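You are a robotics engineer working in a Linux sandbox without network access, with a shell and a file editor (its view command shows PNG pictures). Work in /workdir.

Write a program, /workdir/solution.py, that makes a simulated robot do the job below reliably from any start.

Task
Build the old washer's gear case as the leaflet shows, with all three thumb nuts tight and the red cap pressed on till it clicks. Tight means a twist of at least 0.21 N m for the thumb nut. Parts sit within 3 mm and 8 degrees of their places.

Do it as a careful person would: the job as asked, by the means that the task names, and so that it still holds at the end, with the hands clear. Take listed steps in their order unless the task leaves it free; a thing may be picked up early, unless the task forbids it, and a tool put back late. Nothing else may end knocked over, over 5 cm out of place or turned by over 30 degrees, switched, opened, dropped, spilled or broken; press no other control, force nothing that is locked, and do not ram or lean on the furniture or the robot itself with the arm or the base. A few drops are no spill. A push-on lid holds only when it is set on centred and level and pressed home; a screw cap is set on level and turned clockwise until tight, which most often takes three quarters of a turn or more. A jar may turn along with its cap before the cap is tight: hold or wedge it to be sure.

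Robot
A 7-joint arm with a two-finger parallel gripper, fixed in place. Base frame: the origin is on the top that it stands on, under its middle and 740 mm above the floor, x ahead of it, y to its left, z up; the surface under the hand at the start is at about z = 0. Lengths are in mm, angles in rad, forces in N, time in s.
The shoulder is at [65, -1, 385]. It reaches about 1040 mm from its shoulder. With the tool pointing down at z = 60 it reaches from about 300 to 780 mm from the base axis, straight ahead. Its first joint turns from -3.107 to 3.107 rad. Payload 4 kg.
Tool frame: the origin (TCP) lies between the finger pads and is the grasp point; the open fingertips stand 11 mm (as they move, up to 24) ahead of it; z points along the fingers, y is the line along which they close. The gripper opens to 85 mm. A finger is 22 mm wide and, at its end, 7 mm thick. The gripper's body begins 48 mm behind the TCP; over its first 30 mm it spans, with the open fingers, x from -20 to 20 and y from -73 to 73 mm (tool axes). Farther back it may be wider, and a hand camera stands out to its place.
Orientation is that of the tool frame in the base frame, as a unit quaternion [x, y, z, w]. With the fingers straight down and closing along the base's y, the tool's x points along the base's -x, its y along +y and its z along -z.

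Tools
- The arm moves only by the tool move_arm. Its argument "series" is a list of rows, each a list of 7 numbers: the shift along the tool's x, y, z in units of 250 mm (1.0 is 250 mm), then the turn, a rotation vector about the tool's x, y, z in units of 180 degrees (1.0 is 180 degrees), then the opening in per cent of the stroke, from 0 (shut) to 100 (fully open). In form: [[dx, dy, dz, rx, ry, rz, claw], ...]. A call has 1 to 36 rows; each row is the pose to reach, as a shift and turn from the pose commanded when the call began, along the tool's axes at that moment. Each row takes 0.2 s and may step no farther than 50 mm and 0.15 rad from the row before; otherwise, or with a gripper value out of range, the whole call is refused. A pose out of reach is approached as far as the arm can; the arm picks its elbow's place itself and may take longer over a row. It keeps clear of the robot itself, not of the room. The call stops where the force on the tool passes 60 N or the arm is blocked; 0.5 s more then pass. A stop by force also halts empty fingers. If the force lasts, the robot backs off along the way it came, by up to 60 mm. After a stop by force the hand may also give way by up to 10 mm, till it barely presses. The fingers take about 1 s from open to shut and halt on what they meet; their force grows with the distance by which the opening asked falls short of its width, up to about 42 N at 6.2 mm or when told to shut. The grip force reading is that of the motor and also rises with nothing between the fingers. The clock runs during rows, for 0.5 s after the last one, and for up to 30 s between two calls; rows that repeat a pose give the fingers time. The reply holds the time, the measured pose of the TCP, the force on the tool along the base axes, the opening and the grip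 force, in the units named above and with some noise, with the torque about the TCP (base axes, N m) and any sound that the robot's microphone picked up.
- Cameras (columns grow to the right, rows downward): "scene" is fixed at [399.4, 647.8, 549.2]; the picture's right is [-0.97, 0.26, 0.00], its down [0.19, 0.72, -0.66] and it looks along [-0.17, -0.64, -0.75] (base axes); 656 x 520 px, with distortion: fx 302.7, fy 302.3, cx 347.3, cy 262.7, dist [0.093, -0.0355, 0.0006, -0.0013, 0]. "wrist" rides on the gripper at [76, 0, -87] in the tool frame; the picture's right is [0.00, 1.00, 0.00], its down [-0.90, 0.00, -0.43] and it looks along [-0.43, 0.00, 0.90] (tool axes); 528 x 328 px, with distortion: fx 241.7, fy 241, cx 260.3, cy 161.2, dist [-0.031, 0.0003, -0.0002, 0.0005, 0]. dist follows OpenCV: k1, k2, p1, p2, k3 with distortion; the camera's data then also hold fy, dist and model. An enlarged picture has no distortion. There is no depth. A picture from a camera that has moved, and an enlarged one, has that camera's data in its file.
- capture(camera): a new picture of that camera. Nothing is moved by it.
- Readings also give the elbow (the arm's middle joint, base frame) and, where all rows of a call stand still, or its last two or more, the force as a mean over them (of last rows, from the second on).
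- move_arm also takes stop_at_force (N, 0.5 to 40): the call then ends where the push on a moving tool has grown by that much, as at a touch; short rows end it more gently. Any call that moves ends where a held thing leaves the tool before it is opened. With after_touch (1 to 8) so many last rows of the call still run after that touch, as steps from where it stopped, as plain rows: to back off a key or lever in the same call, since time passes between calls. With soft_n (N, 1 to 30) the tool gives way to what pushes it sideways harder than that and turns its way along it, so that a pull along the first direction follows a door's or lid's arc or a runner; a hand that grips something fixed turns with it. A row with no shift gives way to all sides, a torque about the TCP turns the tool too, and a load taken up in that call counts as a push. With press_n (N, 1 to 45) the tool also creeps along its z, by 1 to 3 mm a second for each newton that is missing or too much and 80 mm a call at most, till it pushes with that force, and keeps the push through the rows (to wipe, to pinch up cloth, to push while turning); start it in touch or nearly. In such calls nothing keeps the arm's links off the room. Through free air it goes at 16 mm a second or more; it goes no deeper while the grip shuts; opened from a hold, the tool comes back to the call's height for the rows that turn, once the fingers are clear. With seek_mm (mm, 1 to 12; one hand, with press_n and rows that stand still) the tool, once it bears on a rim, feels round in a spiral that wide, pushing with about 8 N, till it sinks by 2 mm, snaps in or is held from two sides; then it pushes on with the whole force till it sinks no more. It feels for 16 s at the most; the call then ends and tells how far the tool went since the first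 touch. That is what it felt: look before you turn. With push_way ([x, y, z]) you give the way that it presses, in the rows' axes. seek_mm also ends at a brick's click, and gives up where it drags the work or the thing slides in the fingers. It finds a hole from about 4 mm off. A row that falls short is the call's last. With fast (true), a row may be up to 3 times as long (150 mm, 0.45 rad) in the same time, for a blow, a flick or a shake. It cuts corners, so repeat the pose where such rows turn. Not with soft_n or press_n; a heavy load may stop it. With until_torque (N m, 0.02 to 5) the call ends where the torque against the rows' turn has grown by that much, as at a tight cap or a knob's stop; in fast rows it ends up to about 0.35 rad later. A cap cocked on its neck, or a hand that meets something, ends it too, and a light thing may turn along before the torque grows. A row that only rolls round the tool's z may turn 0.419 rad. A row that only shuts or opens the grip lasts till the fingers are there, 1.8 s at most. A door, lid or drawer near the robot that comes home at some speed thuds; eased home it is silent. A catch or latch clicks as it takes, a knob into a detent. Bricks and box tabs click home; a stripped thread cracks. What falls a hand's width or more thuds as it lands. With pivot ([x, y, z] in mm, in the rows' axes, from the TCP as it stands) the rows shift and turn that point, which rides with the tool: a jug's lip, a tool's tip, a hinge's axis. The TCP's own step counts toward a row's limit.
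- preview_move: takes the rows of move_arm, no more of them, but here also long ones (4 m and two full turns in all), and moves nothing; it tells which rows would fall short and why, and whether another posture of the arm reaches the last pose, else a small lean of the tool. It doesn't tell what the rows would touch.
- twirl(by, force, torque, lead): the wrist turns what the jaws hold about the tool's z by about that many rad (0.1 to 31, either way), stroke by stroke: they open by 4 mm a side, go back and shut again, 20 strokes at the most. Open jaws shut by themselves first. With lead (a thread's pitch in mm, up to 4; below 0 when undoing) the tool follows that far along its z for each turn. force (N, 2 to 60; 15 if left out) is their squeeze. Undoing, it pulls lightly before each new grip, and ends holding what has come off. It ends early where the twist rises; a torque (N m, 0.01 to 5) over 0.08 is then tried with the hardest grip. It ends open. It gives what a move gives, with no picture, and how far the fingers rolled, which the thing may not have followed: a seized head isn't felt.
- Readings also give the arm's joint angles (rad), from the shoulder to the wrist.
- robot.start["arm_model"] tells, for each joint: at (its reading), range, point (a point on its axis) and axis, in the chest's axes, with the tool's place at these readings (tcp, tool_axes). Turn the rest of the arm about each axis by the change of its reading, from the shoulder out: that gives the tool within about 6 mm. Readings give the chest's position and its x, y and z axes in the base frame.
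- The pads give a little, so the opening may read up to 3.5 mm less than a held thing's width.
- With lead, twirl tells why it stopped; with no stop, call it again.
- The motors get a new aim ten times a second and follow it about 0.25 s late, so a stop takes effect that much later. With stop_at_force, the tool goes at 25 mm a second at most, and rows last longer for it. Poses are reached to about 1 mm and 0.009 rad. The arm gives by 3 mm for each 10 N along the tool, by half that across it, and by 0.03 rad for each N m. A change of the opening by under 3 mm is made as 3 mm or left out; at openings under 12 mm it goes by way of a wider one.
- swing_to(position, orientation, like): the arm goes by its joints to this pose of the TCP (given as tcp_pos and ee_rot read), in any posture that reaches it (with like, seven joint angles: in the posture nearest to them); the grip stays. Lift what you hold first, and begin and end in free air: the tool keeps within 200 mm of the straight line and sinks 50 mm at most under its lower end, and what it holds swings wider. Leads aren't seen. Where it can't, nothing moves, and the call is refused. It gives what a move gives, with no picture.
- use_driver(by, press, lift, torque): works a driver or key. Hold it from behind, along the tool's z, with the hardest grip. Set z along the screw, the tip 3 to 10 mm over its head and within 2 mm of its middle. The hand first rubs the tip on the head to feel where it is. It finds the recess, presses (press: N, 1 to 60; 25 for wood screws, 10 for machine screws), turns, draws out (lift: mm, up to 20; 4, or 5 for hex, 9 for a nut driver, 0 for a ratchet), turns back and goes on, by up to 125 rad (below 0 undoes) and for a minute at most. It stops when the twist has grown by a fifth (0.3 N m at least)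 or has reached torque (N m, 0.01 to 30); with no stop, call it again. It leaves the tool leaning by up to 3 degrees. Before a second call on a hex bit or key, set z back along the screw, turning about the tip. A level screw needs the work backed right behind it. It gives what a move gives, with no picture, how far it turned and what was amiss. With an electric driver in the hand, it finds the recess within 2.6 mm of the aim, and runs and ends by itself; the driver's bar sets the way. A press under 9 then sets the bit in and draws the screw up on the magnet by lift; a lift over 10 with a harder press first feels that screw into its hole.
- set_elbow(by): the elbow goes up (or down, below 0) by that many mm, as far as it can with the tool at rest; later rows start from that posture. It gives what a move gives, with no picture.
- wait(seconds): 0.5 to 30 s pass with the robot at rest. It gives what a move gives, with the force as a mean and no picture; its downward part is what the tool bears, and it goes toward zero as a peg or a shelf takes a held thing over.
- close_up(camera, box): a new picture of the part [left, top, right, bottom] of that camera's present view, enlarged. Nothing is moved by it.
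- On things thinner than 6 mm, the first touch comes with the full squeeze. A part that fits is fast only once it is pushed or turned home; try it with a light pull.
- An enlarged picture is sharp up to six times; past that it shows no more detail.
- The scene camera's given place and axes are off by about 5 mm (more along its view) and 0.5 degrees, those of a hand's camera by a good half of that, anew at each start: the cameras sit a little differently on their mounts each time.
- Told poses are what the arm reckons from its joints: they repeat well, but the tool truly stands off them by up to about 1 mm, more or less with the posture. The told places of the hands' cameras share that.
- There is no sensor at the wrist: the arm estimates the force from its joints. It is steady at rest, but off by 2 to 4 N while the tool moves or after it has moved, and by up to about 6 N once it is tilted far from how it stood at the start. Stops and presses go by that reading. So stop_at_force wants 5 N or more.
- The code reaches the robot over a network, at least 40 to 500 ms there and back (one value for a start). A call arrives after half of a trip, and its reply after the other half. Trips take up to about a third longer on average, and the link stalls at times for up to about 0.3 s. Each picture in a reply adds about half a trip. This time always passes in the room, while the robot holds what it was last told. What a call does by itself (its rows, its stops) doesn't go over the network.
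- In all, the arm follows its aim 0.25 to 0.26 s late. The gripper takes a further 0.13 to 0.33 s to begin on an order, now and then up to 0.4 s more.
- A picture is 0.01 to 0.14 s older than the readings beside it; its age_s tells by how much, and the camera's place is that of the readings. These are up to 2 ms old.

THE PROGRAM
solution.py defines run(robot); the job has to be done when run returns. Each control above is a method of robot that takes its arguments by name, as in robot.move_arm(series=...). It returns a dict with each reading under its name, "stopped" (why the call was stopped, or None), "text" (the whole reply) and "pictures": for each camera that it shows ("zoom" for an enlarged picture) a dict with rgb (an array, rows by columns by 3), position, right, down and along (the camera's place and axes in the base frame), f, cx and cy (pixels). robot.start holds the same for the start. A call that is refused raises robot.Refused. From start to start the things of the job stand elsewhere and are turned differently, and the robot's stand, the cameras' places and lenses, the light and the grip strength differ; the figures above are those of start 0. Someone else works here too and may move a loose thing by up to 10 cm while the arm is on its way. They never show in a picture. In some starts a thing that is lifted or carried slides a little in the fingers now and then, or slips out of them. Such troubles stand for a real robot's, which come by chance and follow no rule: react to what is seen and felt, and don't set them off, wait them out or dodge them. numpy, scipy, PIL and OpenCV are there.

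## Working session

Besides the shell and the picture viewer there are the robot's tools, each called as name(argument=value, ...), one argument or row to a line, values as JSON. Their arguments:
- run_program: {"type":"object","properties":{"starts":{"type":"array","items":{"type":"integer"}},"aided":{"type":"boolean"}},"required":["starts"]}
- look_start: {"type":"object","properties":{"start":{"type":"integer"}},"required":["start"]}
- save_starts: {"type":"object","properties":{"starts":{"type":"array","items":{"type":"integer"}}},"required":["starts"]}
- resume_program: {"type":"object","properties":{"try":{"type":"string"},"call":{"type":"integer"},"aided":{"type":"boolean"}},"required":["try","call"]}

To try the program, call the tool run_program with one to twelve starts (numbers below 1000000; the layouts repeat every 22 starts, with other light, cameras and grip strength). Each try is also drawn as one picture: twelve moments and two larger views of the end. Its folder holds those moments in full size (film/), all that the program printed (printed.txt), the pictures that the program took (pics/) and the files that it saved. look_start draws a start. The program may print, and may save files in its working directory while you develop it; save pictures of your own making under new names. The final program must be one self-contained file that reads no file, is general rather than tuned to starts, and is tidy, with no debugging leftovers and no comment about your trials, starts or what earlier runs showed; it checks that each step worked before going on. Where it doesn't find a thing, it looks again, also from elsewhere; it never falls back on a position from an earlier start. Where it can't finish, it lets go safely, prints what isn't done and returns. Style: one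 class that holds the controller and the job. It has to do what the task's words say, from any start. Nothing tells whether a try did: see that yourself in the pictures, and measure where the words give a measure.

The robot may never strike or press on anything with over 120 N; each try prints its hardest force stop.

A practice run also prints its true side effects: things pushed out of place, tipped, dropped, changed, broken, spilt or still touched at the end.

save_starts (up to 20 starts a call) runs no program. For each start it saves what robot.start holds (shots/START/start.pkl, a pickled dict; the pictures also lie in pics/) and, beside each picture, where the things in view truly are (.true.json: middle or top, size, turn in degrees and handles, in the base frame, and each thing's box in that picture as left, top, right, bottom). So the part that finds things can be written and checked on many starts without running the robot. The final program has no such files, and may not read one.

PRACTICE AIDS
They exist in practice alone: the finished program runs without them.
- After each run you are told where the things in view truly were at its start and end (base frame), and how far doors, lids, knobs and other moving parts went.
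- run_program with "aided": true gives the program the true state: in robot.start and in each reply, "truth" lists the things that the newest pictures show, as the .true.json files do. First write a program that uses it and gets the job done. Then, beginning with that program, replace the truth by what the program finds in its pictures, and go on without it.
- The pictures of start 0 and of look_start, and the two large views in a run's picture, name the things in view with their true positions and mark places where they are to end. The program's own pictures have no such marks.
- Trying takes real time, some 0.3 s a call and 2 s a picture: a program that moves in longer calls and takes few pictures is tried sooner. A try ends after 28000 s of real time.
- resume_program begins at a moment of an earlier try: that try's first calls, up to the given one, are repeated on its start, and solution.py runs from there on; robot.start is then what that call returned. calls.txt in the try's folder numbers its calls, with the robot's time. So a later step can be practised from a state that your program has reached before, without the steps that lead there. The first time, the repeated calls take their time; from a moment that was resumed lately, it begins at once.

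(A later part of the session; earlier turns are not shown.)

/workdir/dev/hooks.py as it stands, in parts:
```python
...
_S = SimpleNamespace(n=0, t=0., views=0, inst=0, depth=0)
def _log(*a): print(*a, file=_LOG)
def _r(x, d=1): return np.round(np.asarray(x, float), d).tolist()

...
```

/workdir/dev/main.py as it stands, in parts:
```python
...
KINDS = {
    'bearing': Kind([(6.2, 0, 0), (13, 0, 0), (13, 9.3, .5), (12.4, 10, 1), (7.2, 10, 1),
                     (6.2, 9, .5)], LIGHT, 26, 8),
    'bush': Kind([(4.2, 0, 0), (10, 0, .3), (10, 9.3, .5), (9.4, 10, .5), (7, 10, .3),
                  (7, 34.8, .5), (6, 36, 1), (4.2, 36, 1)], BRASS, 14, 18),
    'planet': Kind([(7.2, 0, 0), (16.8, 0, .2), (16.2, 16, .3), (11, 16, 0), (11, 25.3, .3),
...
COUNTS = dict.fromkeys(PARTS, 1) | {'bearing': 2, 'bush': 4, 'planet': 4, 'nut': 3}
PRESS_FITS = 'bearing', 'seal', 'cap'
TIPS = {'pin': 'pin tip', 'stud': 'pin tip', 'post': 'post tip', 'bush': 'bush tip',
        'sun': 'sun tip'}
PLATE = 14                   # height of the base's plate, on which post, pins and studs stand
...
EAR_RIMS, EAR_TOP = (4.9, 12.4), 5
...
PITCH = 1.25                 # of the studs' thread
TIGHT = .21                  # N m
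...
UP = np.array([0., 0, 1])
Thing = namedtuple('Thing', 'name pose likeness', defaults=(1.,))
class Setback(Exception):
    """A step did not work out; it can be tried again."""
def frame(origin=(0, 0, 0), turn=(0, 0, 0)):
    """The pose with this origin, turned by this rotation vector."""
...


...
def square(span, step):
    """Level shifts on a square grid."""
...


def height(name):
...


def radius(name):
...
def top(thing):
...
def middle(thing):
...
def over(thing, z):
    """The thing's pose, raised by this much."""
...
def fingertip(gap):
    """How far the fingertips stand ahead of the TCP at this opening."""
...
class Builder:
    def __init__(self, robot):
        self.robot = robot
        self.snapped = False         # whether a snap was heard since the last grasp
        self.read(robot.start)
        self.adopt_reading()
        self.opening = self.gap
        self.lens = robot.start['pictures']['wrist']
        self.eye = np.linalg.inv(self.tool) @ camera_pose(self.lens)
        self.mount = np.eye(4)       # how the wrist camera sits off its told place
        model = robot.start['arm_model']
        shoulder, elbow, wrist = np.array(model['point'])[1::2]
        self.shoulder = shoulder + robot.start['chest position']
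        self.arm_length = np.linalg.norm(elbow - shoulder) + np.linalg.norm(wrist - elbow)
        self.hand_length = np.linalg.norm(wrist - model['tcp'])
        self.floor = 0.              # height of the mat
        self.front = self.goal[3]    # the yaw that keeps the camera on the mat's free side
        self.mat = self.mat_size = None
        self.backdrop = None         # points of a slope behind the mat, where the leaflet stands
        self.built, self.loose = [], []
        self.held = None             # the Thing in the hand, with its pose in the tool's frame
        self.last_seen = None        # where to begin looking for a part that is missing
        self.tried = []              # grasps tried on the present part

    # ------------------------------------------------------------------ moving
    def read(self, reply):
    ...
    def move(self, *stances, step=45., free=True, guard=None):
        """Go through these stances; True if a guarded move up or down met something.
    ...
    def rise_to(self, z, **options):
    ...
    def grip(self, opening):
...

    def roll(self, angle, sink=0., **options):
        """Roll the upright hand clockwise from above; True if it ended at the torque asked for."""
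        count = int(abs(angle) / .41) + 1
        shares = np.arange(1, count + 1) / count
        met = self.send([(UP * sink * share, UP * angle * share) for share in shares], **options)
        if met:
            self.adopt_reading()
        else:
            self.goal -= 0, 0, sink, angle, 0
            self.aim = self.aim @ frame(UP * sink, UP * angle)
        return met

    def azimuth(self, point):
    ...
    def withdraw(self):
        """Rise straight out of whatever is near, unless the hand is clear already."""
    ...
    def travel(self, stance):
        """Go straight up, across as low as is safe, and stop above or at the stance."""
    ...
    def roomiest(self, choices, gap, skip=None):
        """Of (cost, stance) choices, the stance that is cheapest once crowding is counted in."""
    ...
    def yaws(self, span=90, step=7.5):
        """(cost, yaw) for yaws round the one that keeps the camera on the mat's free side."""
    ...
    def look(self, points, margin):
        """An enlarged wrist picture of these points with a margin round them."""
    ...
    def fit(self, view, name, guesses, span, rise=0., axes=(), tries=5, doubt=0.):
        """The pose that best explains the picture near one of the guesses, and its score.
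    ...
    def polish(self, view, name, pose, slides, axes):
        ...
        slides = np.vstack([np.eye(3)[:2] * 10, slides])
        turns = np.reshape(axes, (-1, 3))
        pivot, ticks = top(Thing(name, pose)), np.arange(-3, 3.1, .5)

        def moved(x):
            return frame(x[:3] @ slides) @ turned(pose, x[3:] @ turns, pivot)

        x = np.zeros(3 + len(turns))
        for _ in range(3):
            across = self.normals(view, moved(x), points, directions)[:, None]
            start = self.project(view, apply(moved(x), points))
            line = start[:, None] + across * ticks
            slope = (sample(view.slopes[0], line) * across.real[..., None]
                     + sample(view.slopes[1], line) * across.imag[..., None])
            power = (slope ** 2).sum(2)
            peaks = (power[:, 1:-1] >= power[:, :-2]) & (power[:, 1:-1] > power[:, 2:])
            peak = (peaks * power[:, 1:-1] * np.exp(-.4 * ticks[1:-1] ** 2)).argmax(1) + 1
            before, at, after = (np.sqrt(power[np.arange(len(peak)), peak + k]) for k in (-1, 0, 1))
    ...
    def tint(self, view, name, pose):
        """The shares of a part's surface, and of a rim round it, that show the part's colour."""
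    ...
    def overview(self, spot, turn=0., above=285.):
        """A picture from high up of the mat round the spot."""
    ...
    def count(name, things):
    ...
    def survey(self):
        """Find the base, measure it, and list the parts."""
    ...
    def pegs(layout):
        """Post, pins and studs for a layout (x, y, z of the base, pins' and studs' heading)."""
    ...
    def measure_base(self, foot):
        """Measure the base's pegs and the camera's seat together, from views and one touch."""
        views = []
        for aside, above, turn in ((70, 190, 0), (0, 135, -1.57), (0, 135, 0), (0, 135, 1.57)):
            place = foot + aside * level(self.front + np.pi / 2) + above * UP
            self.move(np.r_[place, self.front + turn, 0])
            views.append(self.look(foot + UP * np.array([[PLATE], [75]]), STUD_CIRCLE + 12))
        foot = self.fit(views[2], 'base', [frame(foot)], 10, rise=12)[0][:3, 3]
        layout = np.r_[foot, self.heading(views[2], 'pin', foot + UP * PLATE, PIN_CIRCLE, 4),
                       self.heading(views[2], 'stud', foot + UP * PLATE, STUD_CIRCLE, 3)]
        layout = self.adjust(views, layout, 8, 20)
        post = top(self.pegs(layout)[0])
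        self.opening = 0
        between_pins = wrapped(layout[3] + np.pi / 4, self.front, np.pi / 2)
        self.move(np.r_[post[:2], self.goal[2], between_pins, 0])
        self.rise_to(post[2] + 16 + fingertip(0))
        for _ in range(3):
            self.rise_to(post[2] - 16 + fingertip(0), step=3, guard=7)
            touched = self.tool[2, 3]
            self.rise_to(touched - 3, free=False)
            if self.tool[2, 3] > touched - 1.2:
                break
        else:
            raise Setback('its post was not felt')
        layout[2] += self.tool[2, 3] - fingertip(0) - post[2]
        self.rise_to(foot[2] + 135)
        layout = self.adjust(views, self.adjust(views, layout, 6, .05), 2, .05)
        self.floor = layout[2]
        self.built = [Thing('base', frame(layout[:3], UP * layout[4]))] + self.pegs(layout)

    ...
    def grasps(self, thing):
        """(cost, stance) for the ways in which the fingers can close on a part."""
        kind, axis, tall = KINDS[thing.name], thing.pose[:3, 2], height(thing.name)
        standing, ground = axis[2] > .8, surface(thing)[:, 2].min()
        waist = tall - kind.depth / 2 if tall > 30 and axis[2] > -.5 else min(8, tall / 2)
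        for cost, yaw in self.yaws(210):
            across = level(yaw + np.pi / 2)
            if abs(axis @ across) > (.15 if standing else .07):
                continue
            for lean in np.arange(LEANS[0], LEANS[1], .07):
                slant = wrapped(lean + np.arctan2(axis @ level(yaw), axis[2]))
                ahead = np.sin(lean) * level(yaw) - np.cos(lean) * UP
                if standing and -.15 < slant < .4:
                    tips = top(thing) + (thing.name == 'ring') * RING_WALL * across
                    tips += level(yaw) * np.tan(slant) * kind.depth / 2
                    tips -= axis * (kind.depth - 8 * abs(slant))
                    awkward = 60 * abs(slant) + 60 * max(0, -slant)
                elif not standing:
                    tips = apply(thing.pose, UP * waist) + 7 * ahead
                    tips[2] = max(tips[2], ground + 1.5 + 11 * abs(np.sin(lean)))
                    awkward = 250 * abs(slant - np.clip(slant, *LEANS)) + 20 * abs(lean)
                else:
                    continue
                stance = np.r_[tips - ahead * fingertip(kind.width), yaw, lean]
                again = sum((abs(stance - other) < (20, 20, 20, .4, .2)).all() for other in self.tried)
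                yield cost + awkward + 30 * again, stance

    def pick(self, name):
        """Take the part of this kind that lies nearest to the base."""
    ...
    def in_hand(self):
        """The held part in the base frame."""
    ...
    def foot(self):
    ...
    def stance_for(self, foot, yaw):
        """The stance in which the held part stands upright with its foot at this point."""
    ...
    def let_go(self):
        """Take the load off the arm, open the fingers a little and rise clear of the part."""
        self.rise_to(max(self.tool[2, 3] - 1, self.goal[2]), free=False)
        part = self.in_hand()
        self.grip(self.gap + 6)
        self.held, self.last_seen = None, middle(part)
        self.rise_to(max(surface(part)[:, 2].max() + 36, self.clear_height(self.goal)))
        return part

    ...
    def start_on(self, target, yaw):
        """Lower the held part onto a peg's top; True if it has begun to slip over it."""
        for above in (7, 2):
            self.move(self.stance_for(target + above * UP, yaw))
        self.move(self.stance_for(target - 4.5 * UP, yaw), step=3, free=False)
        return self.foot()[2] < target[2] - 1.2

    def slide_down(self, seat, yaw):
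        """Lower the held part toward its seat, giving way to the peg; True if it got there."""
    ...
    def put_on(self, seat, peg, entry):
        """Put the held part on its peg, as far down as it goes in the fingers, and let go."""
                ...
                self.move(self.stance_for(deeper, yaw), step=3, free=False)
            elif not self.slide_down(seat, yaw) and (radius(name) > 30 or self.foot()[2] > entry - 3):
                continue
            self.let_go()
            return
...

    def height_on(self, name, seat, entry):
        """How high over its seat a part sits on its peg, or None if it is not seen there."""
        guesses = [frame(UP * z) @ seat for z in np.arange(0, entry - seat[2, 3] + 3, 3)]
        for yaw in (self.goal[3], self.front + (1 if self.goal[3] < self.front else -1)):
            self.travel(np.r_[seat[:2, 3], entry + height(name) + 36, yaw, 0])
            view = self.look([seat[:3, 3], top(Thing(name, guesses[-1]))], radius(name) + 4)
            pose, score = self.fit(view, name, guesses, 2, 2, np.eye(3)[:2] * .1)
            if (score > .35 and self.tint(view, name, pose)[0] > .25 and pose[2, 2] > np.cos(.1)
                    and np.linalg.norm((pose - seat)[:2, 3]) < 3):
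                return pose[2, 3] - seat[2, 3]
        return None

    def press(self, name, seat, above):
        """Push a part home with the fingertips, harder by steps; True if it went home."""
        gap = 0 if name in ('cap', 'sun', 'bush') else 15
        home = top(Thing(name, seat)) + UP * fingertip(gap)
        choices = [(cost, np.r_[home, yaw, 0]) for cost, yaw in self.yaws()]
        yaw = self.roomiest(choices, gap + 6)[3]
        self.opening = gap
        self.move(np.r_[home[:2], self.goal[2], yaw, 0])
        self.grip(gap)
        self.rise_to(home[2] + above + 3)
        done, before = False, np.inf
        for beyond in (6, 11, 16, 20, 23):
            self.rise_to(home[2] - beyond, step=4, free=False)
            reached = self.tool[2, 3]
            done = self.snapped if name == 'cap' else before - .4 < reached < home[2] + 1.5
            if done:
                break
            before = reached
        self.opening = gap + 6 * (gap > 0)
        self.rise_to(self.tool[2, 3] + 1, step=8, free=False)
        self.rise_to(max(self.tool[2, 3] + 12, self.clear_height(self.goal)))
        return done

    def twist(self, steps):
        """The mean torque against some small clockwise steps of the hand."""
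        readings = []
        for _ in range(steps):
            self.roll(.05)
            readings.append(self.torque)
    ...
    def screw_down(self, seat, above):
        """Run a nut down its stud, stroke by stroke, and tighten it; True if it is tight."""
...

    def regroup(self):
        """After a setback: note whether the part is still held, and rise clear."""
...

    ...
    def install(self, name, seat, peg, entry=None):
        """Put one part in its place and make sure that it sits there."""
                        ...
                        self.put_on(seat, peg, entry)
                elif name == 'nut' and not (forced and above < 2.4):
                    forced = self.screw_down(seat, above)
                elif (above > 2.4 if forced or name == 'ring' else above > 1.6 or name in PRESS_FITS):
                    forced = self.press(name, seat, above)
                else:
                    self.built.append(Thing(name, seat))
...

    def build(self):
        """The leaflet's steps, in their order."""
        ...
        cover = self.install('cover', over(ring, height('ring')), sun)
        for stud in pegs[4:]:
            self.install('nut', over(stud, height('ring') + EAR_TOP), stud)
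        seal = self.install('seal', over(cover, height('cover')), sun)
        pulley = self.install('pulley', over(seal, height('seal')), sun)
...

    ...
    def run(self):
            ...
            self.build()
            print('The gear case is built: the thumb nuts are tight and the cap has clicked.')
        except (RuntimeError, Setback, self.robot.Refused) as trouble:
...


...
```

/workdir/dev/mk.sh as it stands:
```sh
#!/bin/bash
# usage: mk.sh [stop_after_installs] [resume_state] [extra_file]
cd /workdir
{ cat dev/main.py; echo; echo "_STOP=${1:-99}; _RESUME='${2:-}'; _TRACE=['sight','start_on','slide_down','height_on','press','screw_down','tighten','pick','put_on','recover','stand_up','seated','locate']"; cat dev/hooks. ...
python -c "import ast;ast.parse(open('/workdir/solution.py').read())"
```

View /workdir/runs/016_start0/film.png

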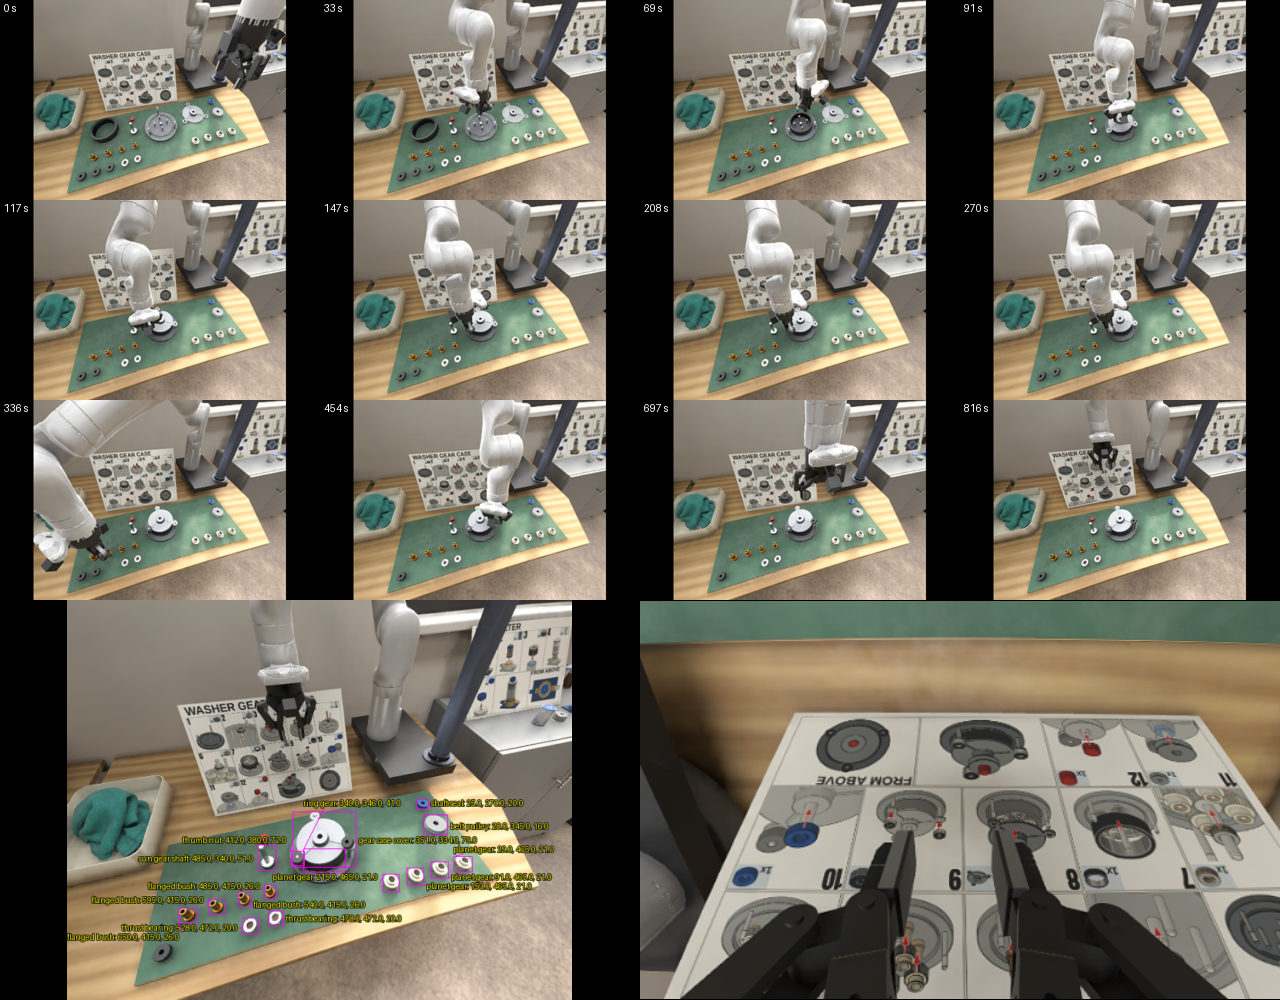

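```bash
cd /workdir && cp dev/main.py dev/main_v2.py && python - <<'E'
s=open('dev/main.py').read()
def rep(a,b,cnt=1):
    global s
    assert s.count(a)==cnt,(s.count(a),a)
    s=s.replace(a,b)
def between(a,b,new):
    global s
    i=s.index(a); j=s.index(b,i); s=s[:i]+new+s[j:]

# touch helper
rep('''    def roll(self, angle, sink=0., **options):''','''    def touch(self, lowest):
        """Sink till the fingertips rest firmly on something; how high they stand there."""
        for _ in range(3):
            self.rise_to(lowest, step=3, guard=7)
            touched = self.tool[2, 3]
            self.rise_to(touched - 3, free=False)
            if self.tool[2, 3] > touched - 1.2:
                return self.tool[2, 3] - fingertip(self.opening)
        raise Setback('nothing was felt where it should be')

    def release(self):
        """Take the load off the arm and open the fingers a little."""
        self.rise_to(max(self.tool[2, 3] - 1, self.goal[2]), free=False)
        self.grip(max(self.gap, self.opening) + 6)

    def roll(self, angle, sink=0., **options):''')
between('''        for _ in range(3):
            self.rise_to(post[2] - 16 + fingertip(0)''','''        self.rise_to(foot[2] + 135)''','''        layout[2] += self.touch(post[2] - 16 + fingertip(0)) - post[2]
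''')
rep('''        """Take the load off the arm, open the fingers a little and rise clear of the part."""
        self.rise_to(max(self.tool[2, 3] - 1, self.goal[2]), free=False)
        part = self.in_hand()
        self.grip(self.gap + 6)
''','''        """Let go of the held part and rise clear of it."""
        part = self.in_hand()
        self.release()
''')
# guarded approach to the peg
rep('''        for above in (7, 2):
            self.move(self.stance_for(target + above * UP, yaw))
''','''        near = self.stance_for(target + 7 * UP, yaw)
        self.move(np.r_[near[:2], self.goal[2], near[3:]])
        if self.move(near, step=5, guard=10):
            return False
        self.move(near - (0, 0, 5, 0, 0))
''')
rep('''            elif not self.slide_down(seat, yaw) and (radius(name) > 30 or self.foot()[2] > entry - 3):
                continue
''','''            elif not self.slide_down(seat, yaw):
                # Lifting a planet that has jammed would pull its bush off the pin.
                if radius(name) > 30 or entry - self.foot()[2] < (1.8 if name == 'planet' else 3):
                    continue
''')
between('''    def height_on(self''','''    def regroup(self''','''    def height_on(self, name, seat, entry):
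        """How high over its seat a part sits on its peg, or None if it is not seen there."""
        upright = [frame(UP * z) @ seat for z in np.arange(0, entry - seat[2, 3] + 3, 3)]
        cocked = [pose @ frame(turn=turn)
                  for pose in upright for turn in square(.08, .08).reshape(-1, 3)]
        for yaw in (self.goal[3], self.front + (1 if self.goal[3] < self.front else -1)):
            self.travel(np.r_[seat[:2, 3], entry + height(name) + 36, yaw, 0])
            view = self.look([seat[:3, 3], top(Thing(name, upright[-1]))], radius(name) + 4)
            for guesses in (upright, cocked):
                pose, score = self.fit(view, name, guesses, 2, 2, np.eye(3)[:2] * .1)
                if (score > .35 and self.tint(view, name, pose)[0] > .25
                        and np.linalg.norm((pose - seat)[:2, 3]) < 3):
                    return (pose - seat)[2, 3] + radius(name) * max(np.hypot(*pose[:2, 2]) - .06, 0)
        return None

    def poise(self, thing, above):
        """Hold the fingertips over a part on its peg; the TCP's height if they rest on it at home."""
        gap = 0 if thing.name in ('cap', 'sun', 'bush') else 15
        home = top(thing) + UP * fingertip(gap)
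        choices = [(cost + 9 * self.tries_at(np.r_[home, yaw, 0]), np.r_[home, yaw, 0])
                   for cost, yaw in self.yaws()]
        self.tried.append(self.roomiest(choices, gap + 6))
        self.travel(self.tried[-1] + (0, 0, above + 12, 0, 0))
        self.grip(gap)
        self.rise_to(home[2] + above + 3)
        return home[2]

    def press(self, thing, above):
        """Push a part home with the fingertips, harder by steps; True if it went home."""
        home = self.poise(thing, above)
        done, before = False, np.inf
        for beyond in (6, 11, 16, 20, 23):
            self.rise_to(home - beyond, step=4, free=False)
            reached = self.tool[2, 3]
            done = self.snapped if thing.name == 'cap' else before - .4 < reached < home + 1.5
            if done:
                break
            before = reached
        self.release()
        self.withdraw()
        return done

    def feel(self, nut):
        """How high over its seat a nut stands on its stud."""
        above = self.touch(self.poise(nut, 12) - 3) - top(nut)[2]
        self.rise_to(self.tool[2, 3] + 10)
        return above

    def twist(self, steps):
        """The mean torque against some small clockwise steps of the hand."""
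        readings = []
        for _ in range(steps):
            self.roll(.05)
            readings.append(self.torque)
        return np.mean(readings)

    def screw(self, nut, above, angle, gauge=False):
        """Turn a nut clockwise, stroke by stroke, from where `feel` left the hand.

        A nut that is tight slips in the fingers; with `gauge`, tell the twist that this takes.
        """
        kind, strokes = KINDS['nut'], int(angle / 4.6) + 1
        home, swing = top(nut) + UP * (fingertip(kind.width) - kind.depth), angle / strokes
        first, twist = self.azimuth(home) + swing / 2, None
        self.grip(kind.width + 9)
        for stroke in range(strokes):
            self.roll(self.goal[3] - first)
            gauging = gauge and stroke == strokes - 1
            idle = self.twist(10) if gauging else 0
            self.move(np.r_[home + UP * above, first, 0])
            self.grip(0)
            if abs(self.gap - kind.width) > 3.5:
                raise Setback('the fingers did not close on it')
            sink = min(PITCH * swing / (2 * np.pi), max(above, 0))
            self.roll(swing, sink + .5, until_torque=2.5 * TIGHT)
            above -= sink
            twist = self.twist(7) - idle if gauging else None
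            self.grip(kind.width + 9)
        self.withdraw()
        return twist

''')
rep('''                again = sum((abs(stance - other) < (20, 20, 20, .4, .2)).all() for other in self.tried)
                yield cost + awkward + 30 * again, stance
''','''                yield cost + awkward + 30 * self.tries_at(stance), stance

    def tries_at(self, stance):
        """How often the present part has been gripped or pushed in much this stance."""
        return sum((abs(stance - other) < (20, 20, 20, .4, .2)).all() for other in self.tried)
''')
rep('''                elif name == 'nut' and not (forced and above < 2.4):
                    forced = self.screw_down(seat, above)
                elif (above > 2.4 if forced or name == 'ring' else above > 1.6 or name in PRESS_FITS):
                    forced = self.press(name, seat, above)
''','''                elif above > SLACK.get(name, 2.4 if forced else -9 if name in PRESS_FITS else 1.6):
                    forced = self.press(Thing(name, seat), above)
''')
rep('''TIPS = {''','''SLACK = {'ring': 2, 'nut': 13}       # how high over its seat a part may be left unpressed
TIPS = {''')
rep('''    def build(self):''','''    def run_down(self, nut):
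        """Screw a nut down to just short of the cover."""
        for _ in range(8):
            try:
                self.regroup()
                self.tried, above = [], self.feel(nut)
                if above < 1:
                    return
                self.screw(nut, above, 2 * np.pi * (above - .6) / PITCH)
            except Setback as setback:
                print(f'nut: {setback}')
        raise RuntimeError('a nut does not run down its stud')

    def tighten(self, nut, gauge):
        """Turn a nut till it sits on the cover and, with `gauge`, is felt to be tight."""
        twist = None
        for _ in range(5):
            try:
                self.regroup()
                self.tried, above = [], self.feel(nut)
                if above < .4 and twist is not None and twist > TIGHT:
                    return True
                twist = self.screw(nut, above, 2 * np.pi * max(above, 0) / PITCH + 2.5, gauge)
                if not gauge:
                    return False
            except Setback as setback:
                print(f'nut: {setback}')
        return False

    def fasten(self, nuts):
        """Tighten the nuts evenly: one that is tight long before the others cocks the cover."""
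        for nut in nuts:
            self.run_down(nut)
        for nut in nuts:
            self.tighten(nut, gauge=False)
        self.doubts += ['a nut was not felt to be tight'
                        for nut in nuts if not self.tighten(nut, gauge=True)]

    def build(self):''')
rep('''        for stud in pegs[4:]:
            self.install('nut', over(stud, height('ring') + EAR_TOP), stud)
''','''        self.fasten([self.install('nut', over(stud, height('ring') + EAR_TOP), stud)
                     for stud in pegs[4:]])
''')
rep('''            print('The gear case is built: the thumb nuts are tight and the cap has clicked.')''',
'''            print(f'The gear case is built, but {self.doubts[0]}.' if self.doubts else
                  'The gear case is built: the thumb nuts are tight and the cap has clicked.')''')
rep('''        self.tried = []              # grasps tried on the present part
''','''        self.tried = []              # stances in which the present part was gripped or pushed
        self.refuted = []            # places where a close look showed no such part
        self.doubts = []             # what could not be made sure of
''')
open('dev/main.py','w').write(s)
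E
sed -i "s/'screw_down','tighten'/'feel','screw','tighten','run_down'/" dev/mk.sh
cat > dev/x_nut.py <<'E'

def _truth(self):
    r = self.robot.capture(camera='wrist')
    t = r['truth']; t = t['things'] if isinstance(t, dict) else t
    return [(x['name'][:5], x['centre'], x['yaw'], x['tilt']) for x in t if x['name'] in ('thumb nut', 'gear case cover', 'gear case base')]
_screw0 = Builder.screw
def _screw(self, *a, **k):
    out = _screw0(self, *a, **k); _log('XX', _r(a[0].pose[:2, 3], 0), _r(a[1:3], 2), out, _truth(self)); return out
Builder.screw = _screw
def _drops(self, number):
    rng = np.random.default_rng(number)
    base, post, *pegs = self.built
    stage = number % 3
    if stage:
        self.install('bearing', over(post, 0), post)
        bushes = [self.install('bush', over(pin, 0), pin) for pin in pegs[:2 + stage // 2]]
        if stage == 2:
            for bush in bushes[:2]: self.install('planet', over(bush, 10), bush)
    names = ['sun', 'bush', 'planet', 'cap', 'bearing', 'nut', 'seal', 'planet', 'nut', 'pulley', 'cover', 'ring']
    spots = [(260, 460), (330, 470), (400, 460), (250, 260), (440, 260), (560, 370), (90, 400), (700, 380), (160, 410), (130, 250), (160, 320), (600, 300)]
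    on_base = rng.choice(10, 2, replace=False).tolist() + [10 + number % 2]
    for k, name in enumerate(names):
        try:
            self.regroup(); self.tried = []
            thing = min((t for t in self.loose if t.name == name and t.pose[2, 2] == 1 and t.likeness != .999), key=lambda t: np.linalg.norm(middle(t) - middle(base)))
            keep, COUNTS[name] = COUNTS[name], 0
            try: self.pick(name)
            finally: COUNTS[name] = keep
            spot = np.array(spots[k], float) if k not in on_base else base.pose[:2, 3] + rng.uniform(-55, 55, 2)
            lean = rng.uniform(.5, 1.) * (radius(name) < 20) + .1
            stance = np.r_[spot, 0, self.front + rng.uniform(-1, 1), lean]
            self.travel(stance); self.rise_to(self.goal[2] + 10); self.grip(self.gap + 14); self.held = None
            self.robot.wait(seconds=1.5)
            self.withdraw()
            v = self.overview(np.r_[spot, 0] + np.r_[rng.uniform(-60, 60, 2), 0])
            r = self.robot.capture(camera='wrist'); t = r['truth']; t = t['things'] if isinstance(t, dict) else t
            word = {'cap': 'shaft cap', 'cover': 'case cover', 'ring': 'ring gear', 'sun': 'sun'}.get(name, name)
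            known = [middle(x) for x in self.loose + self.built + _S.dropped if x.name == name]
            t = [x for x in t if word in x['name'] and all(np.linalg.norm(x['centre'] - m) > 7 for m in known)]
            if not t: _log('DD', name, 'not in truth', v.n); continue
            t = min(t, key=lambda x: np.linalg.norm(x['centre'][:2] - spot)); c = np.array(t['centre'])
            ghost = Thing(name, frame(c - UP * height(name) / 2)); self.opening = 50
            self.travel(np.r_[c[:2], max(c[2] + 60, 0), self.front, 0])
            w = self.look(c, max(radius(name), height(name) / 2) + 14)
            _log('DD', dict(name=name, centre=c.tolist(), tilt=t['tilt'], far=v.n, near=w.n, base=k in on_base))
            _pk.dump(dict(name=name, centre=c, tilt=t['tilt'], far=v.n, near=w.n, built=[tuple(x) for x in self.built], loose=[tuple(x) for x in self.loose + _S.dropped], floor=self.floor, mat=self.mat, mat_size=self.mat_size), open(f'drop{k:02d}.pk', 'wb'))
            _S.dropped.append(ghost); self.built.append(ghost._replace(name='post' if radius(name) < 20 else 'stud')) if c[2] > 30 else None
        except (Setback, ValueError) as e: _log('DD setback', name, e)
def _build(self):
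    number = int(_os.getcwd().split('start')[-1]); _S.dropped = []
    self.survey()
    if number > 4: return _drops(self, number)
    base, post, *pegs = self.built
    ring = self.install('ring', over(base, PLATE), None, 48)
    cover = self.install('cover', over(ring, height('ring')), None, 90)
    self.fasten([self.install('nut', over(stud, height('ring') + EAR_TOP), stud) for stud in pegs[4:]])
Builder.build = _build
E
dev/mk.sh 99 "" dev/x_nut.py && echo ok
```

```text
ok
```

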